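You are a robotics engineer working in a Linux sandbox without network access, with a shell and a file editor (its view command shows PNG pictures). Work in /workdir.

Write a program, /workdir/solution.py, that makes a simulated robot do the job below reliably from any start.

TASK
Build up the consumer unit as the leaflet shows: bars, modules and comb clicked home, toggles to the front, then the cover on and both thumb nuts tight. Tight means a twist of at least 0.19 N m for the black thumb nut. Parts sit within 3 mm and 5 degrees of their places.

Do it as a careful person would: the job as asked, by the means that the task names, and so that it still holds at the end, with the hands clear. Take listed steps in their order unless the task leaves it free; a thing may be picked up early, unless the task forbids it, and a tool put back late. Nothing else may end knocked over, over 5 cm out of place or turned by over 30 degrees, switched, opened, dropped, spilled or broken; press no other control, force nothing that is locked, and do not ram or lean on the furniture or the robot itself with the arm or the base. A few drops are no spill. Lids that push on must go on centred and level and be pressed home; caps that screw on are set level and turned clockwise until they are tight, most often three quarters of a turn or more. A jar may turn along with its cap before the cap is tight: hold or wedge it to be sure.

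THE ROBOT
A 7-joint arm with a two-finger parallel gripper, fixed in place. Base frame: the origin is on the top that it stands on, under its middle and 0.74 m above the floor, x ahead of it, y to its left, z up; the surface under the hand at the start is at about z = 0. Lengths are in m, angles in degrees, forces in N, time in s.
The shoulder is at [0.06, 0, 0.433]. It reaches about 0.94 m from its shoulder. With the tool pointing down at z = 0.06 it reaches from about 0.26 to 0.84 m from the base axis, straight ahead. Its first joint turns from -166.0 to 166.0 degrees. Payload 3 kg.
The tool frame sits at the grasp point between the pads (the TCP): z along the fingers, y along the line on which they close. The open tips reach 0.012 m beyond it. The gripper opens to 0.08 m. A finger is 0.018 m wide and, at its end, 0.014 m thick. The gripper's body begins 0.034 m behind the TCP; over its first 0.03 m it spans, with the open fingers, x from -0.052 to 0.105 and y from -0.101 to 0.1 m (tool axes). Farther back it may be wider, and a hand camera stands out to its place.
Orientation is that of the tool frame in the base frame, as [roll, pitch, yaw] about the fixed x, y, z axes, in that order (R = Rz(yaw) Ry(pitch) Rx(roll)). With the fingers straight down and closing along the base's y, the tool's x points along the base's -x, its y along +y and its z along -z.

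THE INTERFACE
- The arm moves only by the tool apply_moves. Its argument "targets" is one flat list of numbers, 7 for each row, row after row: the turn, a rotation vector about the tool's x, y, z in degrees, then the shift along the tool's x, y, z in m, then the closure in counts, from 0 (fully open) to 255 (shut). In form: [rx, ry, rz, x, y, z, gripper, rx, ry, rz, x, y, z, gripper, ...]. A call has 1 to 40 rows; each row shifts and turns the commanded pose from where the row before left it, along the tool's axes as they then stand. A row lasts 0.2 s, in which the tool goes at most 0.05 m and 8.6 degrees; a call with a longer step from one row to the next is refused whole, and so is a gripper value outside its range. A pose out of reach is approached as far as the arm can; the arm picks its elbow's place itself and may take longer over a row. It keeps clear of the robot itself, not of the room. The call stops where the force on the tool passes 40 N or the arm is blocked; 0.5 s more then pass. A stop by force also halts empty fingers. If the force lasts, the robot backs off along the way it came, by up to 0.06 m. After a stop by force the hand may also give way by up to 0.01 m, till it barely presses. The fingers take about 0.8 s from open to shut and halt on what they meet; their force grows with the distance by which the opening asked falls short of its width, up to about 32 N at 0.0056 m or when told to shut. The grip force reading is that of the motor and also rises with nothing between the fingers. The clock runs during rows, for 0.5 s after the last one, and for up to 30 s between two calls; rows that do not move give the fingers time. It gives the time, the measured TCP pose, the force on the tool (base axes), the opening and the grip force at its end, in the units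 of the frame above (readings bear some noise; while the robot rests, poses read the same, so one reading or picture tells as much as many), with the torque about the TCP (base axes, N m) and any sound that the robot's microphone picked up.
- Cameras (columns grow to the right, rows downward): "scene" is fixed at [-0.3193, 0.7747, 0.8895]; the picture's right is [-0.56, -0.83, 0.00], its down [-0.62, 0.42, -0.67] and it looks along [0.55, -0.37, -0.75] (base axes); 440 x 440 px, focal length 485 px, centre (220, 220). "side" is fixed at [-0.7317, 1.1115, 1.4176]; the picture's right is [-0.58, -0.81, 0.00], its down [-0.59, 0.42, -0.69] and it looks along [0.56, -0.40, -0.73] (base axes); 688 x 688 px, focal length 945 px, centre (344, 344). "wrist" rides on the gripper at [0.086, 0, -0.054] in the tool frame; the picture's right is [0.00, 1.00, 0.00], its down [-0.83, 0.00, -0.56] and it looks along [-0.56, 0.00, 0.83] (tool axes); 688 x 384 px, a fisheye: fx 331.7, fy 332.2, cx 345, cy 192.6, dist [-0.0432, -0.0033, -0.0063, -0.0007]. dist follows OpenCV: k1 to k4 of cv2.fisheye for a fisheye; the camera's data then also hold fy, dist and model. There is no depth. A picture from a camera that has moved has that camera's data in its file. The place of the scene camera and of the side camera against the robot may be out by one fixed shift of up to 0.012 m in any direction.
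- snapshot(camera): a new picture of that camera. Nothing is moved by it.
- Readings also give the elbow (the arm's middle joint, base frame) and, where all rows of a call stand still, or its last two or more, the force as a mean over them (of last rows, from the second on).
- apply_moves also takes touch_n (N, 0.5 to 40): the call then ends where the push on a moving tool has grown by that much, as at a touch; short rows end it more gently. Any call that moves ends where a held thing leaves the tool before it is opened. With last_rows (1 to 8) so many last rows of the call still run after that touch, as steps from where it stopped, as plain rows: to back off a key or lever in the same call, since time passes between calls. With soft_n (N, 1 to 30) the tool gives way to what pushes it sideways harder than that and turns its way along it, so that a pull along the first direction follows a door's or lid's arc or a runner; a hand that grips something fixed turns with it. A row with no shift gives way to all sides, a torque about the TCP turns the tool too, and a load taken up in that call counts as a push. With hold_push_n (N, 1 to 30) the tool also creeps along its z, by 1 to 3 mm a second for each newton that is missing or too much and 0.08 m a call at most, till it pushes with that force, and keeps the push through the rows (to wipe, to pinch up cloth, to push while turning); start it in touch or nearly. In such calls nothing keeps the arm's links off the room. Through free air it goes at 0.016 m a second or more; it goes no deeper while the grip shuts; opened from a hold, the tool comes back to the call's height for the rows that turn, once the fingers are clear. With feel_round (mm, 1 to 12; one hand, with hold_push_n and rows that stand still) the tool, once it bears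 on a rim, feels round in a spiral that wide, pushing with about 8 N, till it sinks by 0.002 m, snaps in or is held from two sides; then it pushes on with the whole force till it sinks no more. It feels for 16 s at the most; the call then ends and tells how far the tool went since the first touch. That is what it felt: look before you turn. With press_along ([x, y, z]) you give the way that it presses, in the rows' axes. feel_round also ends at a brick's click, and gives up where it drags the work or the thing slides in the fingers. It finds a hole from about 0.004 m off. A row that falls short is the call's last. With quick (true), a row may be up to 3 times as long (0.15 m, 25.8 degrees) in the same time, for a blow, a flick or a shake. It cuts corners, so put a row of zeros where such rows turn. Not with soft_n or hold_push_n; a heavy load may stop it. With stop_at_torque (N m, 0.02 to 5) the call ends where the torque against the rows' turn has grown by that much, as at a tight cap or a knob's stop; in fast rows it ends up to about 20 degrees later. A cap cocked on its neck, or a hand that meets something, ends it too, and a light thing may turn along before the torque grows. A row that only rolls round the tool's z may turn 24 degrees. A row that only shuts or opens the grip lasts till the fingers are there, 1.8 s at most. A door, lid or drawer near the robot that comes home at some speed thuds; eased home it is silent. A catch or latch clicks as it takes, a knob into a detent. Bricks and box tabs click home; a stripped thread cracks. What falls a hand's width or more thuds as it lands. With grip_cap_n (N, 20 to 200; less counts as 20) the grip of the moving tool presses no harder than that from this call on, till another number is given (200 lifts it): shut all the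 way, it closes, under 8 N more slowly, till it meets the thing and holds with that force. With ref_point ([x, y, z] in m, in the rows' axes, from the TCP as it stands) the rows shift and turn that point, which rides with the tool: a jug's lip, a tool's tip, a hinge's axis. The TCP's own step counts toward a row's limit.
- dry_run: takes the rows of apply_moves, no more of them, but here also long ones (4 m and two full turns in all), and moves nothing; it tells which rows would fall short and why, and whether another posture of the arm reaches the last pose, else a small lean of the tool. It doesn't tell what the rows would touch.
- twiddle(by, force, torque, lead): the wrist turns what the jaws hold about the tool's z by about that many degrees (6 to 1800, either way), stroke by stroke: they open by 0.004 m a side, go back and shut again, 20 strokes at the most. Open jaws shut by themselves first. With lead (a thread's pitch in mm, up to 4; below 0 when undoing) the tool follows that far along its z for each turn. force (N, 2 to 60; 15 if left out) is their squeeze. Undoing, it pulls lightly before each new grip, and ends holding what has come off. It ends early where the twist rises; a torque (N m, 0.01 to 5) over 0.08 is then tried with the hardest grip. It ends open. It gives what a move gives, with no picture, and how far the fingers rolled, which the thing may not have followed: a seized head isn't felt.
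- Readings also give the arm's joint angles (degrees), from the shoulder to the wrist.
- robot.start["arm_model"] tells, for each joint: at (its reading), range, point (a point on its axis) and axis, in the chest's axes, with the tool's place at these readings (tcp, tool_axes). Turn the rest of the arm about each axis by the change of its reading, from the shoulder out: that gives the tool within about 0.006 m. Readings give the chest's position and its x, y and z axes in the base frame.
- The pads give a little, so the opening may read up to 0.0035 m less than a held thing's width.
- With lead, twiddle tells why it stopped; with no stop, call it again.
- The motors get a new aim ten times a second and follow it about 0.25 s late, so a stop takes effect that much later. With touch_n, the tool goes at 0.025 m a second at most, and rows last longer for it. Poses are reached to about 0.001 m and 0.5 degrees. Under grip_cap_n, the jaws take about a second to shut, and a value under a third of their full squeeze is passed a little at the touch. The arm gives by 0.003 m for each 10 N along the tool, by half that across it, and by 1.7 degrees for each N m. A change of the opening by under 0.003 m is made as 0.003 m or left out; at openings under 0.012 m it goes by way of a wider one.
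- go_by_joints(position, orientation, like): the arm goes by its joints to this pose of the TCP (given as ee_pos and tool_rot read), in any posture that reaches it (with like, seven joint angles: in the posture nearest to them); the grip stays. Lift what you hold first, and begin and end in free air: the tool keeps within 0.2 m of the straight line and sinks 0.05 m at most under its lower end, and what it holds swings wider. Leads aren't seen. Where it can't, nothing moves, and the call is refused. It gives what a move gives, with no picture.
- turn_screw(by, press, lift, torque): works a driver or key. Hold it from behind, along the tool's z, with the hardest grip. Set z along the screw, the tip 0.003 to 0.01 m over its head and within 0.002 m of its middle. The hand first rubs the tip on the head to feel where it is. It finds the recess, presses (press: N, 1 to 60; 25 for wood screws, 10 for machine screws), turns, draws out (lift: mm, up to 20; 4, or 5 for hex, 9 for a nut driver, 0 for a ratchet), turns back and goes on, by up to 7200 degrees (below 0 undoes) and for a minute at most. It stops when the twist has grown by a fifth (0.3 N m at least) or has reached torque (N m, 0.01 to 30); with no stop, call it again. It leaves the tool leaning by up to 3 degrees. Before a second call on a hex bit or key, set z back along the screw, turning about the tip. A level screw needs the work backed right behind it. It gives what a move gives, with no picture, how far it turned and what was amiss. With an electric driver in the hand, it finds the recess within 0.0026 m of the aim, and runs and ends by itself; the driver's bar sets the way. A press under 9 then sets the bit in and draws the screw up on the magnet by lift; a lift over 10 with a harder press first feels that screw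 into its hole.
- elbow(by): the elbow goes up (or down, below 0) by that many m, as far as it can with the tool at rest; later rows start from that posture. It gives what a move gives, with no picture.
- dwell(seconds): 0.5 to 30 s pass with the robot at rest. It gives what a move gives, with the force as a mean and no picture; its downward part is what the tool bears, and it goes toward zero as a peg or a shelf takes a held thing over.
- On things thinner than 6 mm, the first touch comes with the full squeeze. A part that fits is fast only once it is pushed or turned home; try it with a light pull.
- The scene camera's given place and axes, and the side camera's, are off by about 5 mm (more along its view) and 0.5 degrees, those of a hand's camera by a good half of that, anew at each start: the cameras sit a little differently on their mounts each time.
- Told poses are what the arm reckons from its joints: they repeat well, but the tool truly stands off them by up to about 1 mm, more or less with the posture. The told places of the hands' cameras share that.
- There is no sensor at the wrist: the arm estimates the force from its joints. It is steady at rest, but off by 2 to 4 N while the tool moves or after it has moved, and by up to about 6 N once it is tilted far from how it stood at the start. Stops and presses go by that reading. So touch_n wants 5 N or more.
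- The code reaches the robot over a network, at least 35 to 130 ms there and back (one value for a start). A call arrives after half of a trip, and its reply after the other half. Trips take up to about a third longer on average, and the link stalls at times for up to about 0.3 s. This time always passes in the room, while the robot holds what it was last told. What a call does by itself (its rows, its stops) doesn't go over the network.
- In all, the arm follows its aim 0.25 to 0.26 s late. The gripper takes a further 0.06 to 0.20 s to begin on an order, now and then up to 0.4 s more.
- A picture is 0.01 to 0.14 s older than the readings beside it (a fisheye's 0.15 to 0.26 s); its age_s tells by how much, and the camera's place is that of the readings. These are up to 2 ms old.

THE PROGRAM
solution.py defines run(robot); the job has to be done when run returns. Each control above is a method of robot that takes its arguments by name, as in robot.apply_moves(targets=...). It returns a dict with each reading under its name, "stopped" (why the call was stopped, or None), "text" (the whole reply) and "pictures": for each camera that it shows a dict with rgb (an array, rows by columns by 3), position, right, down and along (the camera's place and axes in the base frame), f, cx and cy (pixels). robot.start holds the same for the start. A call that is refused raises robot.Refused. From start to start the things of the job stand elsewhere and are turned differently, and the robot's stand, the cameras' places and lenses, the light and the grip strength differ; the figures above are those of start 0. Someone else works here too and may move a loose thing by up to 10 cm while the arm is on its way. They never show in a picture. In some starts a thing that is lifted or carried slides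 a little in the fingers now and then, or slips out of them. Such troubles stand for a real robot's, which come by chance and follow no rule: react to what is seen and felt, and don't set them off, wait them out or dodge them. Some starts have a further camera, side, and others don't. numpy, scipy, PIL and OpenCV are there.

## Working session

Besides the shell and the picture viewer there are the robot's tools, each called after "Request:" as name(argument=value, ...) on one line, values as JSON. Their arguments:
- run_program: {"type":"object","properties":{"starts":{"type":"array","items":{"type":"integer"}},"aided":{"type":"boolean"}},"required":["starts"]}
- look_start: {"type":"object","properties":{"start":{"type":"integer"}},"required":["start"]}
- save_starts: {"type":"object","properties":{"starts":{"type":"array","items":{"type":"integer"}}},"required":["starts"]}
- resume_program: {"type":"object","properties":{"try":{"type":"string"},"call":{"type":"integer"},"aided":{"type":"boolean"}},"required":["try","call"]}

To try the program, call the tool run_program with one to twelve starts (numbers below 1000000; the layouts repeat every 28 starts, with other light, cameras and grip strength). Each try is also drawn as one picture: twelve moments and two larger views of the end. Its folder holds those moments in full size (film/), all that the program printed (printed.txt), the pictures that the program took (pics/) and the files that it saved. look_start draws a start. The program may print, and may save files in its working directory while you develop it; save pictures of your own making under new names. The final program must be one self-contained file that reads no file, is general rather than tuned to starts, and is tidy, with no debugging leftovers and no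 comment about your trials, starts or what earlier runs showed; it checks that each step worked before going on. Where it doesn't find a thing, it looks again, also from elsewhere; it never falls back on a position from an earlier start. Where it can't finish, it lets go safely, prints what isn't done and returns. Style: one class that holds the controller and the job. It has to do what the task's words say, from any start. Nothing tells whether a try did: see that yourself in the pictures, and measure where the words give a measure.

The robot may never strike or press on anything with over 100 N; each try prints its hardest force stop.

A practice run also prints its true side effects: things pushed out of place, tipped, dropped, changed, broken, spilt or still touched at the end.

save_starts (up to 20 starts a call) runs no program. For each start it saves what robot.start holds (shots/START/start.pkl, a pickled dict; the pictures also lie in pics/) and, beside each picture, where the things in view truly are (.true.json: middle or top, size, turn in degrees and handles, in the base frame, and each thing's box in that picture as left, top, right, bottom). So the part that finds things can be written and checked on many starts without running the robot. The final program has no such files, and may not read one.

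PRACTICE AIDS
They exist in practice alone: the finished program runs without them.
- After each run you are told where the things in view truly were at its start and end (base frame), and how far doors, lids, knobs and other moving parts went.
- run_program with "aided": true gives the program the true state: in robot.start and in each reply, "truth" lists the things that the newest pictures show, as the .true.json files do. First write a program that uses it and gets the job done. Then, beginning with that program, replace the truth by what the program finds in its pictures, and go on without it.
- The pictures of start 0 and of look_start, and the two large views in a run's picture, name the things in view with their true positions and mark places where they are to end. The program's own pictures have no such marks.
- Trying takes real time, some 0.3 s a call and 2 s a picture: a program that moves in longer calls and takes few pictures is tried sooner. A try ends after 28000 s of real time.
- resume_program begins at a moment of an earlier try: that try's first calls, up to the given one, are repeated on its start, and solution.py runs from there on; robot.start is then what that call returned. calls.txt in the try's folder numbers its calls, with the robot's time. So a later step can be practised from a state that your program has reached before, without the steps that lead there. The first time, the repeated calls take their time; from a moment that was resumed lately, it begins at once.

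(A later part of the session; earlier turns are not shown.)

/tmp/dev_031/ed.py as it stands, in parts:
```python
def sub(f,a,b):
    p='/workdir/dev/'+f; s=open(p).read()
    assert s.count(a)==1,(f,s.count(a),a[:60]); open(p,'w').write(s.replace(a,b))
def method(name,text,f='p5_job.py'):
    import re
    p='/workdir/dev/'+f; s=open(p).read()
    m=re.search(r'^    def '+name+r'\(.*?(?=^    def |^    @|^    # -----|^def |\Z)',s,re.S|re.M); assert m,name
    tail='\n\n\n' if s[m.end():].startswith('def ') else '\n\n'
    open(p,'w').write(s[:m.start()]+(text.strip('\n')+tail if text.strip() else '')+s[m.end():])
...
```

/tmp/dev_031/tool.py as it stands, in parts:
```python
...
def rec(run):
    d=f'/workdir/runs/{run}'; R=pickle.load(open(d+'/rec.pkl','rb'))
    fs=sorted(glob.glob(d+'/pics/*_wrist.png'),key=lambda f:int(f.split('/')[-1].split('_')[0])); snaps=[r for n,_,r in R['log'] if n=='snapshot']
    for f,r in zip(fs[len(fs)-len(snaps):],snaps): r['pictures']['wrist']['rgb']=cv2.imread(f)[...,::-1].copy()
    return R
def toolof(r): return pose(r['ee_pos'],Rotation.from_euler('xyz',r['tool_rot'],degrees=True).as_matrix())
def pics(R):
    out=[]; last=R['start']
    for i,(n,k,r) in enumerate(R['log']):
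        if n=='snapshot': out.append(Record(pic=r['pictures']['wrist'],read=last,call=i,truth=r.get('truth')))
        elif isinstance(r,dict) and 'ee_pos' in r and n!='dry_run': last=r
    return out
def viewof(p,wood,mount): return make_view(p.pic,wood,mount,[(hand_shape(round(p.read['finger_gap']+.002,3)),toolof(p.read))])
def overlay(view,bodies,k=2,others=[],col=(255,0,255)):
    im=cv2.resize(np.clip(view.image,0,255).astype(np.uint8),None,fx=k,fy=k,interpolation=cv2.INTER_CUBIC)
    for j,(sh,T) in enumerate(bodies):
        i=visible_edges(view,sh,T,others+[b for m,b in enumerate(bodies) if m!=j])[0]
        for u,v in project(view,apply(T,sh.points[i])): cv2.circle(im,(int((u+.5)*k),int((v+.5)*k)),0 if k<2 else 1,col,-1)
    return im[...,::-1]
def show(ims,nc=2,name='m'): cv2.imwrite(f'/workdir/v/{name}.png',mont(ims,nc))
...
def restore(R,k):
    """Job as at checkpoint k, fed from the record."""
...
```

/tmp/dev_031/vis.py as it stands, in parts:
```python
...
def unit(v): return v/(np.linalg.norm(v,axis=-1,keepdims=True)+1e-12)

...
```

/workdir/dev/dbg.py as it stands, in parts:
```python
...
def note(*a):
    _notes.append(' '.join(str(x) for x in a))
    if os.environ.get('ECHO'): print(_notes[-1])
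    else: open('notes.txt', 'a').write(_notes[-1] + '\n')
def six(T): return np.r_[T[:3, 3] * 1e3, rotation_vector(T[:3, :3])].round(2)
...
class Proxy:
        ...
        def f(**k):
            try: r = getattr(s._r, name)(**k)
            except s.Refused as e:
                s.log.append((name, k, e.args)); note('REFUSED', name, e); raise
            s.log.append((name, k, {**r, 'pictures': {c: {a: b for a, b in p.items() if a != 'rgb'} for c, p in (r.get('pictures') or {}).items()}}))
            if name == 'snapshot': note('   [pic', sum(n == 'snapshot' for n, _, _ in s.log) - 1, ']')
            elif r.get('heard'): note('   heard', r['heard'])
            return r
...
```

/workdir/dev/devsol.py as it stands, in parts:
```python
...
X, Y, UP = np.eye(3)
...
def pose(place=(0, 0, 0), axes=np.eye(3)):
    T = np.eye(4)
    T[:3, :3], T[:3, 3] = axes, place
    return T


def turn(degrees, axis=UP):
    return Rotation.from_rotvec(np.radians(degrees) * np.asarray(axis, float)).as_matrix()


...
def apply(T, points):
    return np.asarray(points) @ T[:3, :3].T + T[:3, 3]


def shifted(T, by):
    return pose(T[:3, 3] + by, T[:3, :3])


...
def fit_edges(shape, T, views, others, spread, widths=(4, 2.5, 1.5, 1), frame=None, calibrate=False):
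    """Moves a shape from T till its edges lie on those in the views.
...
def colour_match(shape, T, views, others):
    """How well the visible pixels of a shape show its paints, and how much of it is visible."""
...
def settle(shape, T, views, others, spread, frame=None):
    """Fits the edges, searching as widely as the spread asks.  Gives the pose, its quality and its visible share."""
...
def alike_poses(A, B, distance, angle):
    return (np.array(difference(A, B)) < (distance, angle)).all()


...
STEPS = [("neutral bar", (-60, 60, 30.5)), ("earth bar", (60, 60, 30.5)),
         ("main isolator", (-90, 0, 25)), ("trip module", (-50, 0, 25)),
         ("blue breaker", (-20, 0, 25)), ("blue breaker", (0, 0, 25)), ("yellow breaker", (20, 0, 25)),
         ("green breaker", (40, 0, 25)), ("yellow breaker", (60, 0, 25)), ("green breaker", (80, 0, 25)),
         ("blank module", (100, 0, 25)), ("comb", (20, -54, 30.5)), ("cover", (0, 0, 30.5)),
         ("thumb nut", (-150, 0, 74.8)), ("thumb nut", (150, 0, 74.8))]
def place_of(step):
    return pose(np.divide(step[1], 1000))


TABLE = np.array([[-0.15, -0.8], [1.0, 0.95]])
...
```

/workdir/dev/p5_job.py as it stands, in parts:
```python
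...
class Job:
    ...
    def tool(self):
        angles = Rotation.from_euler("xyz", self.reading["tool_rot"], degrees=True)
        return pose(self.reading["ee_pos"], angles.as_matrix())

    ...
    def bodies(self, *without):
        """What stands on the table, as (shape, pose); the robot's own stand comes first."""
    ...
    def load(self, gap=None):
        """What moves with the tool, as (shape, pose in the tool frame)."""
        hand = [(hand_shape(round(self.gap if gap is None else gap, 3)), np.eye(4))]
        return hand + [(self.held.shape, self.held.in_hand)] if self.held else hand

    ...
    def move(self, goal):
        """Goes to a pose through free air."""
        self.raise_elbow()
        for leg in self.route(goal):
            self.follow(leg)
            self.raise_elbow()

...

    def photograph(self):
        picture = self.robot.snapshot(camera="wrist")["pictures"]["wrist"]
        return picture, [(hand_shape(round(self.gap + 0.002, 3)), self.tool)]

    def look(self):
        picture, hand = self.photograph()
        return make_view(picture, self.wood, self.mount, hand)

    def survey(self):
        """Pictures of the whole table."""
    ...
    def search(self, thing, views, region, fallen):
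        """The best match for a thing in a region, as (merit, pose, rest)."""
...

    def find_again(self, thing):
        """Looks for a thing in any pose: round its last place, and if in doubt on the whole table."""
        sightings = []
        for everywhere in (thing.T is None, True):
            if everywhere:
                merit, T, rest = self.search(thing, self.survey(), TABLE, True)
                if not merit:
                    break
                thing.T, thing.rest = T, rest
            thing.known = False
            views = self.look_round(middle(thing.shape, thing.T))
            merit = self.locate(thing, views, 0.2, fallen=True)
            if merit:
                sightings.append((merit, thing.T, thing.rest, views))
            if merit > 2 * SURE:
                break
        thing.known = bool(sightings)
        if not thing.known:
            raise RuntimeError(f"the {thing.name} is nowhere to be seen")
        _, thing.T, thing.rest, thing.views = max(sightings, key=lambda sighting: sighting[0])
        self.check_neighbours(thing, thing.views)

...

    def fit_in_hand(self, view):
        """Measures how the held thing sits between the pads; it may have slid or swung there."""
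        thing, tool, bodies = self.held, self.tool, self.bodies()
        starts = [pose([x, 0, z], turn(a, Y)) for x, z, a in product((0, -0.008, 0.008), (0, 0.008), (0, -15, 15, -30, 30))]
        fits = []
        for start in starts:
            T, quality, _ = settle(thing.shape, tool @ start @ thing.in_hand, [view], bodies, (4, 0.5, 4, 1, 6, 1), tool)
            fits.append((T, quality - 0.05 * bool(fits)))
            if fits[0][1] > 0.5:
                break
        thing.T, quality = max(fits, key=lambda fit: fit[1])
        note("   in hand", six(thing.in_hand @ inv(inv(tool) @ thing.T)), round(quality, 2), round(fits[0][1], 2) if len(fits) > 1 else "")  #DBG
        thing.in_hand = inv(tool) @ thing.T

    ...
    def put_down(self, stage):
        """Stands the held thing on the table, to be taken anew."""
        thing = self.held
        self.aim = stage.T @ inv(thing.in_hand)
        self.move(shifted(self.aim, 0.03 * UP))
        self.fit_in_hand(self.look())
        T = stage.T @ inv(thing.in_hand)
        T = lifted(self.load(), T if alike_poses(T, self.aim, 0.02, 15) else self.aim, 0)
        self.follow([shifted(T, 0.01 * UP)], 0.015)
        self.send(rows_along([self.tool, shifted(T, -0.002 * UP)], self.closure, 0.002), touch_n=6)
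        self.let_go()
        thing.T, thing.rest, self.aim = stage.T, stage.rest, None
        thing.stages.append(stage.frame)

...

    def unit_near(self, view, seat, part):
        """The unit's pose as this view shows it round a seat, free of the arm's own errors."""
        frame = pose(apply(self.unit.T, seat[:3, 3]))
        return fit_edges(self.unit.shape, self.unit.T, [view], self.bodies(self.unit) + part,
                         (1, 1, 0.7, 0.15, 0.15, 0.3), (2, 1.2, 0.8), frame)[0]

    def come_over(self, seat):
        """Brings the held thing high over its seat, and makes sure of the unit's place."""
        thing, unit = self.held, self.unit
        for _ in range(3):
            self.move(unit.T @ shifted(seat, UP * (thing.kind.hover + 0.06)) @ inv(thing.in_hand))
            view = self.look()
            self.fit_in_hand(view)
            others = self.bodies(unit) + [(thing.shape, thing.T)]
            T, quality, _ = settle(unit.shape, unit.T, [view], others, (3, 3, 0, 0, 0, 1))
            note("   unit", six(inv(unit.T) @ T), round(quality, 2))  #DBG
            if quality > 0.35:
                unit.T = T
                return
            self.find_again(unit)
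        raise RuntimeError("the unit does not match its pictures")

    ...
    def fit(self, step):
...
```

```bash
cd /workdir && cat dev/p4_kinds.py dev/build.py dev/dbg.py dev/tool.py dev/ed.py
```

```text
# ---------------------------------------------------------------- the parts and the leaflet's steps

def hold(point, axis, width, seats=-1, cost=0.0, spare=0.002):
    """Tool poses in a part's frame, with the pads on a point (mm) and the tool leaning round the axis.

    Up to a lean of seats degrees, the part can be fitted with that grip.  The pads still hold it with
    their lower edge as much as spare above the point."""
    grips = []
    for side, lean in product((1, -1), range(-180, 180, 5)):
        y, z = side * axis, turn(lean, axis) @ (Y if axis[2] else -UP)
        grips.append(Record(T=pose(np.divide(point, 1000) - 0.005 * z, np.c_[np.cross(y, z), y, z]),
                            width=width / 1000, seats=abs(lean) <= seats, cost=cost, spare=spare))
    return grips


def make_kind(shape, key, holds=(), ups=((0, UP),), turns=(0,), heading=180, hover=0.012, play=0.0005):
    """A kind of thing.

    key: the paint by which it is spotted.  ups: how it can rest, each with the number of regrips
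    that stand it up.  turns: the turns that leave it looking the same.  heading: the hand's best
    heading in the unit.  hover: the height at which it is lined up.  play: how closely.
    """
    return Record(shape=shape, key=PAINT[key], grips=sum(holds, []), turns=turns, heading=heading,
                  hover=hover, play=play, round=len(turns) > 2,
                  rests=[Record(rank=rank, T=resting_pose(shape, up), exits=None) for rank, up in ups])


def grips_at(kind, T):
    """The grips on a thing at T, as (grip, tool pose, rise); the pads may sit higher than their point."""
    for grip in kind.grips:
        tool = T @ grip.T
        if can_grip(tool):
            least = max(0, 0.002 - lowest(hand_shape(0.04), tool))
            for rise in np.arange(least, np.abs(tool[2, :3]) @ [0.009, 0, 0.007] + grip.spare, 0.004):
                yield grip, shifted(tool, rise * UP), rise


def fits_round(kind, tool, gap):
    """Whether the hand, at a pose in a thing's frame, stays clear of that thing."""
    return clearance(hand_shape(round(gap, 3)), tool, [(kind.shape, np.eye(4))], 0.002) > 0.0018


def rests_for(kind, tool, width, clear=0.001):
    """How a gripped thing can be put down with the hand so clear of the table: (rest, pose, tilt), the best first.

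    A round thing may be let go a little tilted."""
    hand = hand_shape(round(width + 0.012, 3))
    spin = pose(axes=turn(kind.round * (90 - bearing(tool[:3, 1]))))
    for rest in kind.rests:
        level = rest.T @ spin
        for tilt in (0, 8, -8, 16, -16) if kind.round else (0,):
            T = pose(axes=turn(tilt, (level @ tool)[:3, 1])) @ level if tilt else level
            if can_grip(T @ tool) and lowest(hand, T @ tool) - lowest(kind.shape, T) > clear:
                yield rest, shifted(T, -lowest(kind.shape, T) * UP), abs(tilt)
                break


def exits(kind, rest):
    """The grips, as (tool pose, width), that fit an upright thing or turn a fallen one toward upright."""
    if rest.exits is None:
        found = {}
        for grip, T, _ in grips_at(kind, rest.T):
            tool = inv(rest.T) @ T
            after = (other.rank for other, _, _ in rests_for(kind, tool, grip.width))
            if (next(after, 9) < rest.rank if rest.rank else grip.seats) and fits_round(kind, tool, grip.width + 0.016):
                found.setdefault(id(grip), (T, grip.width))
        rest.exits = list(found.values())
    return rest.exits


def module_kind(paint, half=8.6):
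    holds = [hold((0, 0, 55), Y, 44.4, seats=0), hold((0, 0, 59), Y, 44.4, cost=0.3, spare=0),
             hold((0, 0, 55), X, 2 * half, cost=0.5)]
    holds += [hold((0, y, 25), X, 2 * half, cost=1.0) for y in (-28, 0, 28)]
    holds += [hold((0, 7, 35.2), UP, 60.3, cost=0.5), hold((0, 32, 22.8), UP, 45.5, cost=0.5),
              hold((0, -32, 10.6), UP, 21.2, cost=1.0)]
    ups = [(0, UP), (1, X), (1, -X), (1, -Y), (2, (0, 0.92, -0.39)), (2, (0, -0.73, -0.69)),
           (2, -UP if paint == "grey" else (0, -0.27, -0.96))]
    return make_kind(module_shape(paint, half), paint, holds, ups, hover=0.015, play=0.0007)


def bar_kind(paint):
    holds = [hold((0, 0, 11), Y, 13.6, seats=0)]
    holds += [hold((x, 0, 13.5), Y, 13.6, cost=0.5, spare=-0.001) for x in (-32, 32)]
    holds += [hold((x, 0, 12.8), UP, 25.7, cost=0.5, spare=-0.001) for x in (-32, 0, 32)]
    holds += [hold((x, 0, 27), Y, 7.8, cost=1.5, spare=-0.006) for x in (-30, 0, 30)]
    return make_kind(bar_shape(paint), paint, holds, ups=[(0, UP), (1, X), (1, -X), (2, Y), (2, -Y)],
                     turns=(0, 180), hover=0.011)


ASKEW = Record(rank=3, T=None)
KINDS = {
    "unit": make_kind(unit_shape(), "label"),
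    "cover": make_kind(cover_shape(), "white", [hold((0, y, 54), Y, 10.5, seats=30) for y in (-55, 55)],
                       turns=(0, 180), hover=0.032),
    "leaflet": make_kind(make_shape([box("white", 210, (0, 3), (0, 303))], 6.0), "white",
                         ups=[(0, (0, -0.5, 0.866))]),
    "main isolator": module_kind("red", 18.6),
    "blue breaker": module_kind("blue"),
    "yellow breaker": module_kind("yellow"),
    "green breaker": module_kind("green"),
    "trip module": module_kind("black", 18.6),
    "blank module": module_kind("grey"),
    "neutral bar": bar_kind("blue"),
    "earth bar": bar_kind("green"),
    "comb": make_kind(comb_shape(), "orange",
                      [hold((0, 0, 35), X, 29.6, seats=0), hold((0, 0, 39), X, 29.6, cost=0.7, spare=-0.002),
                       hold((0, 0, 32), Y, 11.8, cost=0.3), hold((0, 0, 20), UP, 40, cost=0.5),
                       hold((-50, 0, 11), UP, 22, cost=0.7), hold((50, 0, 11), UP, 22, cost=0.7)],
                      ups=[(0, UP), (1, Y), (1, (0, -0.74, 0.67)), (2, (0, -0.82, -0.57))],
                      heading=90, hover=0.011),
    "thumb nut": make_kind(nut_shape(), "black",
                           [hold((0, 0, 9), turn(a) @ X, 25, seats=0) for a in range(0, 180, 15)]
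                           + [hold((0, 0, 8), UP, 16, cost=1.0, spare=0)],
                           ups=[(0, UP), (1, X), (1, -X), (2, -UP)], turns=range(0, 360, 15), hover=0.02),
}

# Each part with its place in the unit (mm): x to the right, y to the back.
STEPS = [("neutral bar", (-60, 60, 30.5)), ("earth bar", (60, 60, 30.5)),
         ("main isolator", (-90, 0, 25)), ("trip module", (-50, 0, 25)),
         ("blue breaker", (-20, 0, 25)), ("blue breaker", (0, 0, 25)), ("yellow breaker", (20, 0, 25)),
         ("green breaker", (40, 0, 25)), ("yellow breaker", (60, 0, 25)), ("green breaker", (80, 0, 25)),
         ("blank module", (100, 0, 25)), ("comb", (20, -54, 30.5)), ("cover", (0, 0, 30.5)),
         ("thumb nut", (-150, 0, 74.8)), ("thumb nut", (150, 0, 74.8))]


def place_of(step):
    return pose(np.divide(step[1], 1000))


TABLE = np.array([[-0.15, -0.8], [1.0, 0.95]])
SURVEY = [(a, -90) for a in (100, 70, 40, 10, -20, -50)] + [(a, 90) for a in (-95, -65, -35, -5, 25, 55)]
ROUND_THE_UNIT = [(-0.1, -0.03, 90), (0.1, -0.03, 90), (0.05, 0, 180), (-0.12, 0, 180), (0, 0, 260)]
LABEL = np.array(list(product(np.linspace(-0.05, 0.05, 21), (-0.095, -0.09, -0.086), [0.012])))
DRAG_LEANS = [(0, 0), (0, 15), (0, -15), (12, 0), (-12, 0), (0, 30), (0, -30)]
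TRAVEL_HEIGHT = 0.11
SURE = 0.15
TIGHT = 0.3
ATTEMPTS = 12


import sys,re
D='/workdir/dev/'
parts=[open(D+f).read().strip('\n') for f in ('p1_geo.py','p2_vis.py','p2b_find.py','p3_path.py','p4_kinds.py','p5_job.py')]
src='\n\n\n'.join(parts)+'\n'
dev=src+open(D+'dbg.py').read()
open(D+'devsol.py','w').write(dev)
seed=([a for a in sys.argv if a.isdigit()]+['0'])[0]
dev=dev.replace("MODE = ''",f"MODE = '{' '.join(sys.argv[1:])}'; SEED = {seed}")
if 'final' in sys.argv: dev=''.join(l for l in src.splitlines(True) if '#DBG' not in l)
open('/workdir/solution.py','w').write(dev)
compile(dev,'s','exec'); print(len(dev.splitlines()),'lines')


# ---- development harness
import resource, pickle, time, traceback, os
np.set_printoptions(precision=2, suppress=True, linewidth=170)
_notes = []
def note(*a):
    _notes.append(' '.join(str(x) for x in a))
    if os.environ.get('ECHO'): print(_notes[-1])
    else: open('notes.txt', 'a').write(_notes[-1] + '\n')
def six(T): return np.r_[T[:3, 3] * 1e3, rotation_vector(T[:3, :3])].round(2)
def flat(T): return (int(round(T[0, 3] * 1e3)), int(round(T[1, 3] * 1e3)), int(round(T[2, 3] * 1e3)), int(round(bearing(T[:2, 0]))))
_states = []
def checkpoint(job):
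    _states.append(dict(call=len(job.robot.log), mount=job.mount, wood=job.wood, closure=job.closure, spots=job.spots,
        known=[t.known for t in job.things],
        things=[(t.name, None if t.T is None else t.T.copy(), [r is t.rest for r in t.kind.rests + [ASKEW]].index(True)) for t in job.things]))
    note('   call', len(job.robot.log), 'cpu', round(time.process_time()))
class Proxy:
    def __init__(s, robot): s._r = robot; s.start = robot.start; s.Refused = robot.Refused; s.log = []
    def __getattr__(s, name):
        def f(**k):
            try: r = getattr(s._r, name)(**k)
            except s.Refused as e:
                s.log.append((name, k, e.args)); note('REFUSED', name, e); raise
            s.log.append((name, k, {**r, 'pictures': {c: {a: b for a, b in p.items() if a != 'rgb'} for c, p in (r.get('pictures') or {}).items()}}))
            if name == 'snapshot': note('   [pic', sum(n == 'snapshot' for n, _, _ in s.log) - 1, ']')
            elif r.get('heard'): note('   heard', r['heard'])
            return r
        return f
def run(robot):
    p = Proxy(robot)
    try: Job(p).run()
    except Exception:
        note(traceback.format_exc()); print(traceback.format_exc()[-600:])
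    finally:
        if not os.environ.get('ECHO'):
            open('notes.txt', 'w').write('\n'.join(_notes) + '\n')
            pickle.dump(dict(start=robot.start, log=p.log, states=_states), open('rec.pkl', 'wb'))
            print('time', p.log[-1][2].get('time_s') if isinstance(p.log[-1][2], dict) else None, 'calls', len(p.log), 'cpu', round(time.process_time()), 'MB', resource.getrusage(0).ru_maxrss // 1000)
MODE = ''
if 'survey' in MODE:
    def _fit(self, step):
        checkpoint(self); raise RuntimeError('survey only')
    Job.fit = _fit
if 'chaos' in MODE:
    _take = Job.take
    def _chaos_take(self, thing, goal):
        plan = _take(self, thing, goal)
        if not hasattr(self, 'rng'): self.rng = np.random.default_rng(int(self.wood.sum() * 1000) + SEED)
        rng = self.rng
        if rng.random() < (0.75 if not hasattr(thing, 'dropped') else 0.1):
            thing.dropped = True
            way = []
            if rng.random() < 0.6:
                end = self.unit.T @ shifted(plan.seat, 0.08 * UP) if plan.seat is not None else shifted(plan.stage.T, 0.03 * UP)
                way = sum(self.route(end @ inv(thing.in_hand)), [])
                way = way[:int(len(way) * rng.random() * (0.35 if rng.random() < 0.7 else 0.9))]
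            T = (way[-1] if way else self.tool) @ pose(axes=turn(rng.uniform(-20, 20) * (thing.name != 'cover'), Y) @ turn(rng.uniform(-8, 8), X))
            way.append(T)
            rows = rows_along([self.tool] + way, 255)
            c = closure_for(self.gap + 0.008)
            rows += [[0, 0, 0, *rng.uniform(-0.01, 0.01, 2), 0, c]] * 4 + [[0] * 6 + [c]] * 3 + [[0] * 6 + [255]] * 5
            note('CHAOS', thing.name, flat(T))
            self.closure = 255
            self.send(rows)
        return plan
    Job.take = _chaos_take
    ATTEMPTS = 9
    _fit0 = Job.fit
    def _fit_skip(self, step):
        try: _fit0(self, step)
        except RuntimeError as e:
            note('SKIP', e); print('SKIP', e)
            with suppress(RuntimeError): self.leave()
    Job.fit = _fit_skip
    print = lambda *a, _p=print: None if 'no longer in the hand' in str(a[0]) else _p(*a)
import os,sys,pickle,glob; os.environ['ECHO']='1'
sys.path.insert(0,'/workdir/dev')
exec(open('/workdir/dev/devsol.py').read())
from vw import mont,up
def rec(run):
    d=f'/workdir/runs/{run}'; R=pickle.load(open(d+'/rec.pkl','rb'))
    fs=sorted(glob.glob(d+'/pics/*_wrist.png'),key=lambda f:int(f.split('/')[-1].split('_')[0])); snaps=[r for n,_,r in R['log'] if n=='snapshot']
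    for f,r in zip(fs[len(fs)-len(snaps):],snaps): r['pictures']['wrist']['rgb']=cv2.imread(f)[...,::-1].copy()
    return R
def toolof(r): return pose(r['ee_pos'],Rotation.from_euler('xyz',r['tool_rot'],degrees=True).as_matrix())
def pics(R):
    out=[]; last=R['start']
    for i,(n,k,r) in enumerate(R['log']):
        if n=='snapshot': out.append(Record(pic=r['pictures']['wrist'],read=last,call=i,truth=r.get('truth')))
        elif isinstance(r,dict) and 'ee_pos' in r and n!='dry_run': last=r
    return out
def viewof(p,wood,mount): return make_view(p.pic,wood,mount,[(hand_shape(round(p.read['finger_gap']+.002,3)),toolof(p.read))])
def overlay(view,bodies,k=2,others=[],col=(255,0,255)):
    im=cv2.resize(np.clip(view.image,0,255).astype(np.uint8),None,fx=k,fy=k,interpolation=cv2.INTER_CUBIC)
    for j,(sh,T) in enumerate(bodies):
        i=visible_edges(view,sh,T,others+[b for m,b in enumerate(bodies) if m!=j])[0]
        for u,v in project(view,apply(T,sh.points[i])): cv2.circle(im,(int((u+.5)*k),int((v+.5)*k)),0 if k<2 else 1,col,-1)
    return im[...,::-1]
def show(ims,nc=2,name='m'): cv2.imwrite(f'/workdir/v/{name}.png',mont(ims,nc))
class Replay:
    class Refused(Exception): pass
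    def __init__(s,R,stop=None): s.start=R['start']; s.log=R['log']; s.i=0; s.stop=stop
    def __getattr__(s,name):
        def f(**k):
            if s.i==s.stop or s.i>=len(s.log): raise KeyboardInterrupt
            n,kk,r=s.log[s.i]; s.i+=1
            if n!=name: print('diverged',s.i,n,name); raise KeyboardInterrupt
            return r
        return f
def restore(R,k):
    """Job as at checkpoint k, fed from the record."""
    st=R['states'][k]; rp=Replay(R); job=Job(Proxy(rp)); job.mount,job.wood,job.closure=st['mount'],st['wood'],st['closure']
    left=list(job.things); job.things=[]
    for name,T,ri in st['things']:
        t=next(t for t in left if t.name==name); left=[x for x in left if x is not t]; t.T=T; t.rest=(t.kind.rests+[ASKEW])[ri]; t.known=st["known"][len(job.things)] if "known" in st else T is not None; job.things.append(t)
    for name,place in STEPS[:len(left)]: job.unit.shape=joined(job.unit.shape,KINDS[name].shape,np.divide(place,1000))
    if 'spots' in st: job.spots=st['spots']
    elif k: job.spots=restore(R,0).spots
    else: job.map_table([viewof(p,job.wood,job.mount) for p in pics(R)[:12]])
    rp.i=st['call']; job.robot.log=list(R['log'][:st['call']]); job.reading=[r for n,_,r in R['log'][:st['call']] if n not in('snapshot','dry_run')][-1]
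    return job
def survey015(s):
    L=pickle.load(open(f'/workdir/runs/015_start{s}/log.pkl','rb')); T=pickle.load(open(f'/workdir/runs/015_start{s}/truth.pkl','rb'))
    return [Record(pic=l['pic'],read=l['read']) for l in L],T
def calls(R,a,b):
    for i,(n,k,r) in enumerate(R['log'][a:b],a):
        if n in('snapshot',): continue
        if n=='dry_run': print(i,'dry',r['text'][:200]); continue
        print(i,n[:5],len(k.get('targets',[]))//7,{a:b for a,b in k.items() if a!='targets'} or '',r['time_s'],(toolof(r)[:3,3]*1e3).round(1),to_polar(toolof(r))[3:].round(1),r['wrist_force'],r['finger_gap'],np.round(r['joint angles']).astype(int),(r['stopped'] or '')[:160],{x:r[x] for x in r if 'reach' in x or 'heard' in x} or '')
NAMES={'consumer unit':'unit','white front cover':'cover','blue neutral bar':'neutral bar','green earth bar':'earth bar','orange busbar comb':'comb','black thumb nut':'thumb nut'}
def layout(s):
    import json
    best={}
    for f in glob.glob(f'/workdir/shots/{s}/pics/*.true.json'):
        d=json.load(open(f)); d=d if isinstance(d,list) else d.get('things',d)
        for t in d: best[(t['name'],tuple(t['centre']))]=t
    return list(best.values())
def tpose(t):
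    T=pose([*t['centre'][:2],0],turn(t['yaw']))
    return T@pose([0,-.0075,0]) if 'comb' in t['name'] else T
def truejob(s):
    job=Job(Record(start=dict(ee_pos=[.45,0,.3],tool_rot=[180,0,180],finger_gap=.08)))
    for t in layout(s):
        th=[x for x in job.things if x.name==NAMES.get(t['name'],t['name']) and x.T is None]
        if th: th[0].T=tpose(t); th[0].known=True
    job.things[2].T=job.unit.T@pose([0,.16,0]); job.things[2].T=job.things[2].T@pose(axes=job.things[2].rest.T[:3,:3])
    job.things[2].known=True; job.can_follow=lambda p:True; a=round(bearing(job.unit.T[:2,1])/45)*45; job.spots=[]
    for x,y in product(np.arange(-.15,1,.04),np.arange(-.8,.95,.04)):
        p=np.array([x,y,0]); q=turn(-a)@p; w=min(q[0]+.1,.79-q[0],q[1]+.42,1-q[1])
        if w>.06 and .3<norm((p-SHOULDER)[:2])<.62: job.spots.append((p,w))
    return job
_ps=paint_share
def paint_share(views,paint,points): return _ps(views,paint,points) if len(views) else np.ones(np.shape(points)[:-1])
def fitted(job,n):
    for name,place in STEPS[:n]:
        t=next(t for t in job.things if t.name==name); job.things=[x for x in job.things if x is not t]
        job.unit.shape=joined(job.unit.shape,KINDS[name].shape,np.divide(place,1000))
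    return job
def sub(f,a,b):
    p='/workdir/dev/'+f; s=open(p).read()
    assert s.count(a)==1,(f,s.count(a),a[:60]); open(p,'w').write(s.replace(a,b))
def method(name,text,f='p5_job.py'):
    import re
    p='/workdir/dev/'+f; s=open(p).read()
    m=re.search(r'^    def '+name+r'\(.*?(?=^    def |^    @|^    # -----|^def |\Z)',s,re.S|re.M); assert m,name
    tail='\n\n\n' if s[m.end():].startswith('def ') else '\n\n'
    open(p,'w').write(s[:m.start()]+(text.strip('\n')+tail if text.strip() else '')+s[m.end():])
def func(f,name,text):
    import re
    p='/workdir/dev/'+f; s=open(p).read()
    m=re.search(r'^def '+name+r'\(.*?(?=^[A-Za-z#@]|\Z)',s[:],re.S|re.M)
    m=re.search(r'^def '+name+r'\(.*?\n(?=^[A-Za-z#@]|\Z)',s,re.S|re.M); assert m,name
    open(p,'w').write(s[:m.start()]+(text.strip('\n')+'\n\n\n' if text.strip() else '')+s[m.end():])
```

```bash
cd /workdir && for r in runs/0{28,29,30,31,32,33}_*; do [ -f $r/notes.txt ] && echo -n "$(basename $r): " && grep -E "^   unit " $r/notes.txt | awk '{printf "%s ", $NF}' && echo; done; cat dev/refind.py; cat dev/ch.py
```

```text
028_start28: 
028_start29: 
028_start41: 
029_start45: 0.66 
029_start48: 0.67 0.63 0.68 0.65 0.7 0.72 0.68 0.66 0.69 0.65 0.69 0.69 0.65 
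029_start49: 
029_start50: 0.66 
029_start51: 0.64 
030_start17: 0.63 0.65 0.64 0.65 0.65 0.65 0.63 0.64 0.65 0.65 0.72 0.68 0.49 0.73 0.79 
030_start21: 0.7 0.67 0.73 0.73 0.76 0.76 0.73 0.7 0.71 0.7 0.75 0.76 0.55 0.68 0.82 
030_start22: 0.66 0.67 0.63 0.64 0.66 0.66 0.65 0.63 0.66 0.68 0.69 0.71 0.45 0.4 0.72 0.82 
030_start23: 0.62 0.62 0.62 0.63 0.63 0.64 0.62 0.59 0.63 0.63 0.67 0.67 0.41 0.75 0.79 
030_start24: 0.65 0.63 0.69 0.69 0.72 0.73 0.68 0.64 0.67 0.67 0.68 0.7 0.53 0.4 0.64 0.69 
031_start11: 0.66 0.66 0.74 0.73 0.73 0.75 0.72 0.7 0.71 0.7 0.73 0.76 0.54 0.66 0.65 0.82 
031_start20: 0.69 0.66 0.62 0.63 0.65 0.65 0.64 0.62 0.65 0.65 0.68 0.65 0.54 0.75 0.79 
031_start25: 0.66 0.66 0.61 0.63 0.64 0.63 0.64 0.57 0.64 0.65 0.7 0.64 0.45 0.82 0.78 
031_start26: 0.65 0.65 0.65 0.62 0.66 0.65 0.63 0.58 0.65 0.63 0.68 0.68 0.46 0.8 0.75 
031_start27: 0.7 0.67 0.65 0.64 0.65 0.67 0.66 0.61 0.66 0.65 0.69 0.69 0.43 0.74 0.83 
031_start43: 0.7 0.7 0.74 0.72 0.76 0.76 0.73 0.73 0.72 0.72 0.76 0.77 0.53 0.75 0.77 
032_start11: 0.66 0.69 0.75 0.73 0.74 0.74 0.71 0.7 0.72 0.71 0.74 0.8 0.51 0.81 0.81 
032_start20: 0.69 0.67 0.62 0.62 0.64 0.67 0.65 0.64 0.63 0.65 0.66 0.64 0.52 0.67 0.77 
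032_start26: 0.67 0.65 0.62 0.64 0.66 0.65 0.65 0.59 0.66 0.64 0.7 0.68 0.4 0.79 
032_start27: 0.68 0.64 0.66 0.66 0.65 0.65 0.63 0.66 0.67 0.66 0.38 0.83 
032_start45: 0.66 0.65 0.61 0.62 0.63 0.63 0.62 0.6 0.62 0.61 0.63 0.65 0.41 0.74 0.79 
033_start21: 0.69 0.66 0.74 0.73 0.76 0.72 0.71 0.7 0.72 0.73 0.73 0.61 0.7 0.79 
033_start23: 0.62 0.61 0.6 0.63 0.64 0.7 0.69 0.67 0.64 0.69 0.66 0.67 0.67 0.32 
033_start28: 0.66 0.66 0.74 0.71 0.73 0.76 0.72 0.72 0.74 0.72 0.74 0.74 0.57 0.64 
033_start31: 0.66 0.63 0.65 0.65 0.66 0.65 0.65 0.65 0.65 0.66 0.66 0.63 0.66 0.66 0.64 0.65 0.65 0.65 0.67 0.66 0.69 0.69 0.7 0.71 0.71 0.7 0.71 0.71 0.71 0.73 0.73 0.71 0.72 0.72 0.7 0.71 0.7 0.71 0.7 0.7 0.71 0.72 0.73 0.72 0.71 0.71 0.72 0.71 0.72 0.73 0.73 0.73 0.74 0.72 0.71 0.72 0.71 0.72 0.73 0.72 0.72 0.73 0.74 0.74 0.75 0.75 0.75 0.73 0.75 0.74 0.74 0.77 0.75 0.72 0.74 0.76 0.75 0.73 0.76 0.75 0.75 0.76 0.74 0.74 0.7 0.73 0.75 0.74 0.74 0.75 0.74 0.73 0.75 0.74 0.71 0.74 0.72 0.74 0.75 0.74 0.74 0.75 0.76 0.74 0.75 0.75 0.74 0.72 0.75 0.74 0.75 0.75 0.74 0.75 0.74 0.74 0.74 0.74 0.74 0.74 0.75 0.72 0.75 0.74 0.73 0.73 0.74 0.74 0.73 0.73 0.74 0.75 0.74 0.7 0.66 0.72 0.76 
033_start33: 0.7 0.7 0.75 0.71 0.73 0.75 0.72 0.71 0.72 0.7 0.75 0.73 0.59 0.81 0.77 
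# offline: redo the three-view searches of a recording.  args: RUN:lastpic:name ...
exec(open('/workdir/dev/tool.py').read())
last=None
for a in sys.argv[1:]:
    run,p,name=a.split(':'); p=int(p)
    if run!=last: R=rec(run); P=pics(R); last=run
    k=max(i for i,s in enumerate(R['states']) if s['call']<P[p].call); job=restore(R,k)
    views=[viewof(q,job.wood,job.mount) for q in P[p-2:p+1]]
    th=sorted([t for t in job.things if t.name.startswith(name)],key=lambda t:t.known)[0]
    print(a,flat(th.T),end=' '); t0=time.time(); job.locate(th,views,0.2,fallen=True)
# condensed recovery story
import sys,re
for run in sys.argv[1:]:
    L=open(f'/workdir/runs/{run}/notes.txt').read().splitlines(); out=[]; cur=None; last=None; fresh=False
    print('##',run)
    def flush():
        global last
        if last: cur.append(last); last=None
    for l in L:
        if l.startswith('=='):
            m=re.match(r"== \('(.*?)', .*?\)\) (\d+) ([\d.]+)",l)
            if m[2]=='0':
                if cur is not None: flush()
                cur=[f'{m[1]}@{float(m[3]):.0f}:']; out.append(cur)
            continue
        if cur is None: continue
        if '[pic' in l: pic=l.split()[1]
        if l.startswith('  plan'):
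            m=re.match(r'  plan (.*?) (-?[\d.]+) \[(.*?)\] ([\d.]+) (seat|\(.*?\))',l); p=list(map(float,m[3].split()))
            last=('' if cur[0].startswith(m[1]) else m[1][:5]+':')+f'g{float(m[4])*1e3:.0f}/{(p[4]**2+p[5]**2)**.5:.0f}>'+(m[5] if m[5]=='seat' else 'z'+m[5].split(',')[2].strip())
        elif l.startswith('   in hand'): flush()
        elif l.startswith('CHAOS'): flush(); cur.append('DROP')
        elif l.startswith('SETBACK'):
            flush(); fresh=True
            if cur[-1]!='DROP': cur.append('!'+re.sub(r'the |hand |\w+ (breaker|bar|module|nut|isolator) ?','',l[8:])[:28]+'!')
        elif l.startswith('  search') and fresh:
            m=re.search(r'\[\((.*?), \((.*?), (.*?), (.*?), .*?\), (\d+), (\d)\)',l); fresh=False
            cur.append(f'<p{pic} {m[1]} {m[2]},{m[3]},{m[4]} t{m[5]} r{m[6]}>' if m else '<none>')
        elif 'heard thud' in l and cur[-1]!='DROP': cur.append('THUD')
        elif re.match(r'STOPPED|SKIP|  gone|straightening|Traceback|REFUSED|  drag',l) or 'limit at' in l: cur.append(l.strip()[:32].upper())
    flush()
    for c in out:
        if len(c)>2: print(' '.join(c))
```

```bash
cd /workdir && cat > /tmp/u.py <<'E'
exec(open('/workdir/dev/tool.py').read())
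import re
rng=np.random.default_rng(0)
ims=[]
for run in ('033_start23','032_start27','030_start23','031_start11'):
    R=rec(run); P=pics(R)
    L=open(f'/workdir/runs/{run}/notes.txt').read().splitlines()
    k=-1; done=set()
    for l in L:
        if l.startswith('=='): k+=1; name=re.match(r"== \('(.*?)'",l)[1]
        if '[pic' in l: p=int(l.split()[1])
        if l.startswith('   unit ') and name in('cover','comb','earth bar') and name not in done:
            done.add(name)
            job=restore(R,k); v=viewof(P[p],job.wood,job.mount); tool=toolof(P[p].read)
            th=[t for t in job.things if t.name==name][0]; th.known=False
            best=None
            step=[s for s in STEPS if s[0]==name][0]
            T0=job.unit.T@shifted(place_of(step),UP*(th.kind.hover+.06))
            T0,q,_=settle(th.shape,T0,[v],job.bodies(),(4,.5,4,1,6,1),tool)
            others=job.bodies(job.unit)+[(th.shape,T0)]
            T,q,vis=settle(job.unit.shape,job.unit.T,[v],others,(3,3,0,0,0,1))
            m,_=colour_match(job.unit.shape,T,[v],others)
            qs=[]
            for d in (0.01,0.015,0.02,0.03,0.04,0.06,0.08,0.1):
                U=shifted(job.unit.T,d*turn(rng.uniform(0,360))@X)
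                U2,q2,_=settle(job.unit.shape,U,[v],others,(3,3,0,0,0,1)); qs.append((round(q2,2),int(norm((U2-T)[:3,3])*1e3)))
            print(run,name,p,round(q,2),'match',round(m,2),'sup',round(q*q/m,2),'vis',round(vis,2),[(float(a),b) for a,b in qs])
            if name=='cover': ims.append(overlay(v,[(job.unit.shape,T)],1,others))
show(ims)
E
python3 /tmp/u.py
```

```text
033_start23 comb 681 0.67 match 0.68 sup 0.66 vis 0.6 [(0.67, 0), (0.31, 8), (0.24, 20), (0.19, 27), (0.15, 40), (0.12, 54), (0.21, 80), (0.09, 95)]
033_start23 cover 699 0.27 match 0.19 sup 0.39 vis 0.25 [(0.26, 2), (0.13, 12), (0.14, 12), (0.16, 30), (0.13, 36), (0.16, 61), (0.11, 81), (0.08, 98)]
032_start27 earth bar 51 0.64 match 0.65 sup 0.63 vis 0.57 [(0.64, 0), (0.51, 0), (0.56, 19), (0.2, 36), (0.16, 31), (0.14, 63), (0.17, 74), (0.16, 98)]
032_start27 cover 214 0.36 match 0.28 sup 0.47 vis 0.22 [(0.36, 0), (0.36, 0), (0.14, 11), (0.1, 38), (0.13, 42), (0.09, 62), (0.11, 86), (0.08, 97)]
030_start23 earth bar 31 0.62 match 0.66 sup 0.58 vis 0.55 [(0.62, 0), (0.57, 19), (0.57, 19), (0.19, 33), (0.19, 42), (0.13, 65), (0.16, 78), (0.15, 97)]
030_start23 comb 78 0.67 match 0.69 sup 0.66 vis 0.61 [(0.67, 0), (0.22, 16), (0.48, 20), (0.18, 23), (0.17, 34), (0.12, 54), (0.11, 82), (0.26, 100)]
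030_start23 cover 89 0.41 match 0.35 sup 0.47 vis 0.22 [(0.41, 0), (0.41, 0), (0.12, 16), (0.1, 23), (0.14, 47), (0.1, 60), (0.07, 78), (0.07, 95)]
031_start11 earth bar 27 0.66 match 0.64 sup 0.69 vis 0.59 [(0.67, 0), (0.58, 0), (0.59, 20), (0.59, 20), (0.2, 34), (0.15, 66), (0.16, 82), (0.21, 101)]
031_start11 comb 74 0.76 match 0.8 sup 0.73 vis 0.61 [(0.76, 0), (0.55, 20), (0.53, 19), (0.17, 35), (0.15, 35), (0.3, 60), (0.31, 80), (0.12, 95)]
031_start11 cover 80 0.54 match 0.44 sup 0.67 vis 0.22 [(0.54, 0), (0.54, 0), (0.11, 23), (0.08, 31), (0.3, 40), (0.11, 62), (0.1, 82), (0.06, 103)]
```

View /workdir/v/m.png

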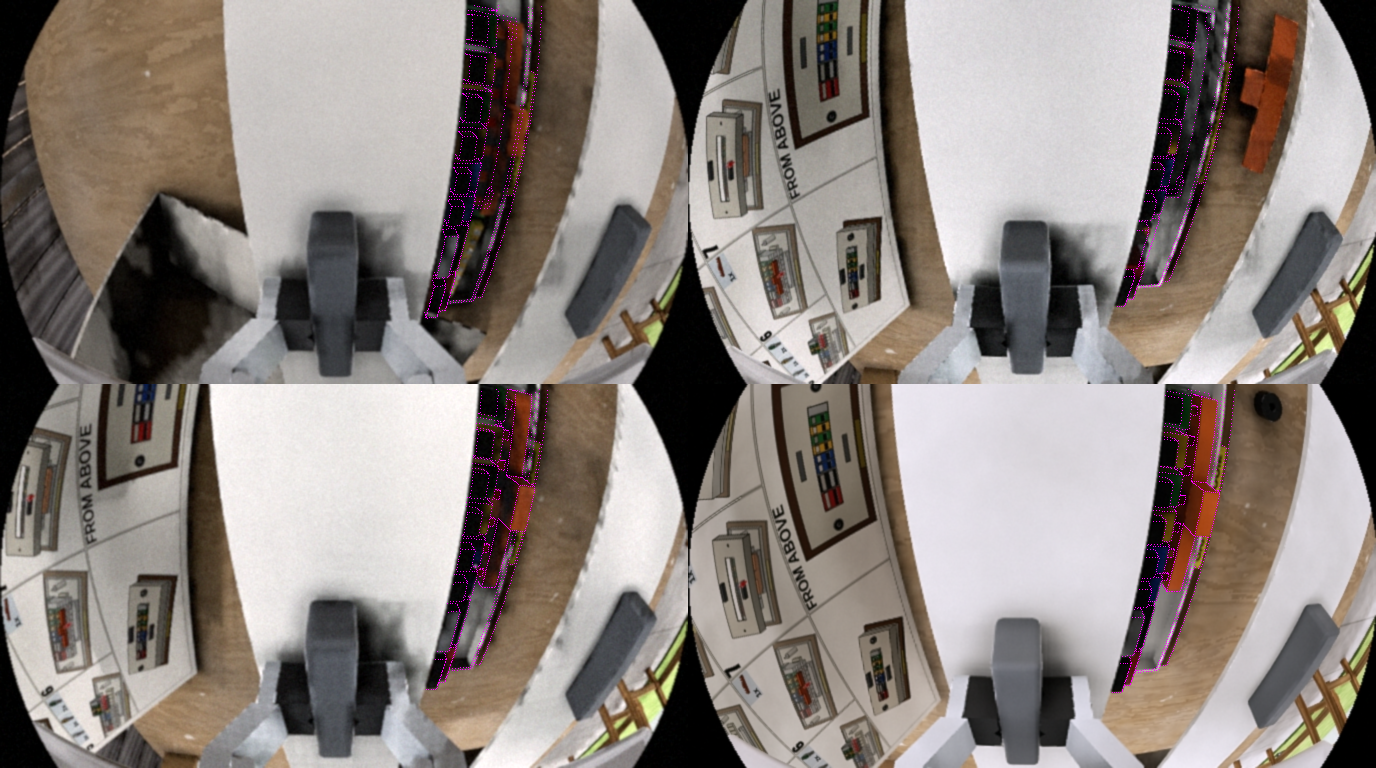

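```bash
cd /workdir && cat > /tmp/e.py <<'E'
exec(open('/workdir/dev/ed.py').read())
J='p5_job.py'
method('photograph','''
    def photograph(self):
        """A picture from the hand camera, and the bodies that ride with the hand in it."""
        picture = self.robot.snapshot(camera="wrist")["pictures"]["wrist"]
        return picture, [(shape, self.tool @ T) for shape, T in self.load(self.gap + 0.002)]
''')
method('fit_in_hand','''
    def look_in_hand(self):
        """Measures how the held thing sits between the pads, where it may have slid or swung; gives the view."""
        thing, tool, view, fits = self.held, self.tool, self.look(), []
        view.hand.pop()
        for x, z, angle in product((0, -0.008, 0.008), (0, 0.008), (0, -15, 15, -30, 30)):
            start = tool @ pose([x, 0, z], turn(angle, Y)) @ thing.in_hand
            T, quality, _ = settle(thing.shape, start, [view], self.bodies(), (4, 0.5, 4, 1, 6, 1), tool)
            fits.append((T, quality - 0.05 * bool(fits)))
            if fits[0][1] > 0.5:
                break
        thing.T = max(fits, key=lambda fit: fit[1])[0]
        note("   in hand", six(thing.in_hand @ inv(inv(tool) @ thing.T)), round(max(f[1] for f in fits), 2), round(fits[0][1], 2) if len(fits) > 1 else "")  #DBG
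        thing.in_hand = inv(tool) @ thing.T
        view.hand.append((thing.shape, thing.T))
        return view
''')
s=open('/workdir/dev/'+J).read()
s=s.replace('self.fit_in_hand(self.look())','self.look_in_hand()')
s=s.replace('''            view = self.look()
            self.fit_in_hand(view)
            seen = self.unit_near(view, seat, [(thing.shape, thing.T)])
''','''            seen = self.unit_near(self.look_in_hand(), seat)
''')
open('/workdir/dev/'+J,'w').write(s)
method('unit_near','''
    def unit_near(self, view, seat):
        """The unit's pose as this view shows it round a seat, free of the arm's own errors."""
        frame = pose(apply(self.unit.T, seat[:3, 3]))
        return fit_edges(self.unit.shape, self.unit.T, [view], self.bodies(self.unit),
                         (1, 1, 0.7, 0.15, 0.15, 0.3), (2, 1.2, 0.8), frame)[0]
''')
sub(J,'''        view = self.look()
        seen = self.unit_near(view, seat, [(thing.shape, self.unit.T @ seat)])
''','''        view, thing.T = self.look(), self.unit.T @ seat
        seen = self.unit_near(view, seat)
''')
method('come_over','''
    def come_over(self, seat):
        """Brings the held thing high over its seat, and makes sure of the unit's place."""
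        thing, unit = self.held, self.unit
        sure = 0.22 if thing is self.cover else 0.35  # the cover puts the unit in deep shade
        for _ in range(3):
            self.move(unit.T @ shifted(seat, UP * (thing.kind.hover + 0.06)) @ inv(thing.in_hand))
            T, quality, _ = settle(unit.shape, unit.T, [self.look_in_hand()], self.bodies(unit), (3, 3, 0, 0, 0, 1))
            if quality > sure and alike_poses(T, unit.T, 0.005, 2):
                unit.T = T
                return
            self.find_again(unit)
        raise RuntimeError("the unit does not match its pictures")
''')
method('find_again','''
    def find_again(self, thing):
        """Looks for a thing in any pose: round its last place, and if in doubt on the whole table."""
        sightings, T = [(0, None, None, [])], thing.T
        thing.known &= thing is self.unit
        for everywhere in (T is None, True):
            if everywhere:
                merit, T, rest = self.search(thing, self.survey(), TABLE, True)
                if not merit:
                    break
            PLACEHOLDER
''') if 0 else None
E
python3 /tmp/e.py; grep -hE "^   unit " runs/03[0-3]_*/notes.txt | sed 's/[][]/ /g' | awk '{d=sqrt($2*$2+$3*$3); if (d>1.5) print d,$7,$8}' | sort -n | tail -20; grep -n "stopped .* short" runs/033_start28/notes.txt; python3 dev/ch.py 033_start28
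```

```text
1.5003 0.37 0.75
1.8629 -0.88 0.4
1.86325 0.09 0.71
1.88215 0.72 0.79
1.94435 -0.11 0.41
1.95635 0.39 0.66
2.13178 -0.46 0.74
2.35968 1.25 0.72
2.49874 0.8 0.71
3.05241 -0.49 0.74
3.4521 -0.53 0.4
3.7864 1.42 0.71
4.40457 -0.8 0.73
476:SETBACK the hand stopped 32 mm and 1 degrees short
487:SETBACK the hand stopped 29 mm and 0 degrees short
498:SETBACK the hand stopped 21 mm and 1 degrees short
509:SETBACK the hand stopped 14 mm and 0 degrees short
## 033_start28
neutral bar@86: g30/0>seat DROP <p20 0.55 199,443,7 t90 r2> g42/0>z7 g42/25>z45 g30/45>z0 g30/0>seat
earth bar@290: g30/0>seat DROP <p34 0.6 195,398,7 t90 r2> g42/0>z7 !fingers closed to 0 mm on ! <p38 0.59 124,432,7 t90 r2> g42/0>z7 g42/25>z45 g30/45>z0 g30/0>seat
main isolator@563: g60/0>seat DROP <p53 0.49 298,581,19 t90 r1> !cannot get at ! <p56 0.48 299,581,19 t90 r1> yello:g60/0>z0 g76/0>z19 g60/40>z0 g60/0>seat
trip module@823: g60/0>seat DROP <p70 0.64 343,607,19 t90 r1> g60/0>z19 g60/25>z0 g60/0>seat
blue breaker@1002: g60/0>seat DROP <p82 0.59 219,427,16 t93 r3> g76/5>z9 g60/50>z0 g60/0>seat
yellow breaker@1233: g60/0>seat DROP <p102 0.53 146,449,9 t90 r1> g60/25>z0 g60/0>seat
yellow breaker@1409: g60/0>seat DROP <p120 0.45 230,765,9 t90 r1> g60/0>z9 g60/40>z0 g60/0>seat DROP <p128 0.54 133,522,9 t90 r1> g60/25>z0 g60/0>seat
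green breaker@1700: g60/0>seat DROP <p138 0.5 505,519,9 t90 r1> g68/35>z9 !stopped 32 mm and 1 degrees ! <p142 0.51 506,519,9 t90 r1> g68/35>z9 !stopped 29 mm and 0 degrees ! <p146 0.5 505,519,9 t90 r1> g68/35>z9 !stopped 21 mm and 1 degrees ! <p150 0.51 505,518,9 t90 r1> g68/35>z9 !stopped 14 mm and 0 degrees ! <p154 0.5 505,519,9 t90 r1> g68/35>z9 g60/25>z0 g60/0>seat
blank module@2088: g60/20>z0 g60/0>seat
comb@2143: g46/45>z0 g46/0>seat DROP <p175 0.59 81,382,0 t0 r0> g46/0>seat
cover@2259: thumb:g41/5>z0 DROP <p184 0.32 440,78,-1 t10 r3> thumb:g41/13>z0 GONE THUMB NUT 0.03 0.95 STRAIGHTENING [-37.3, -8.4, 66.9 STRAIGHTENING [-43.1, 7.3, 70.5, g27/0>seat
thumb nut@2585: g41/15>z0 g41/0>seat DROP <p220 0.66 506,-29,0 t0 r0> g41/0>seat
thumb nut@2890: GONE THUMB NUT 0.03 1.0 g41/1>z16 !cannot get at ! <p231 0.43 553,292,13 t90 r1> DRAG THUMB NUT [  0.57  31.31    g41/19>z13 DROP TRACEBACK (MOST RECENT CALL LAST
```

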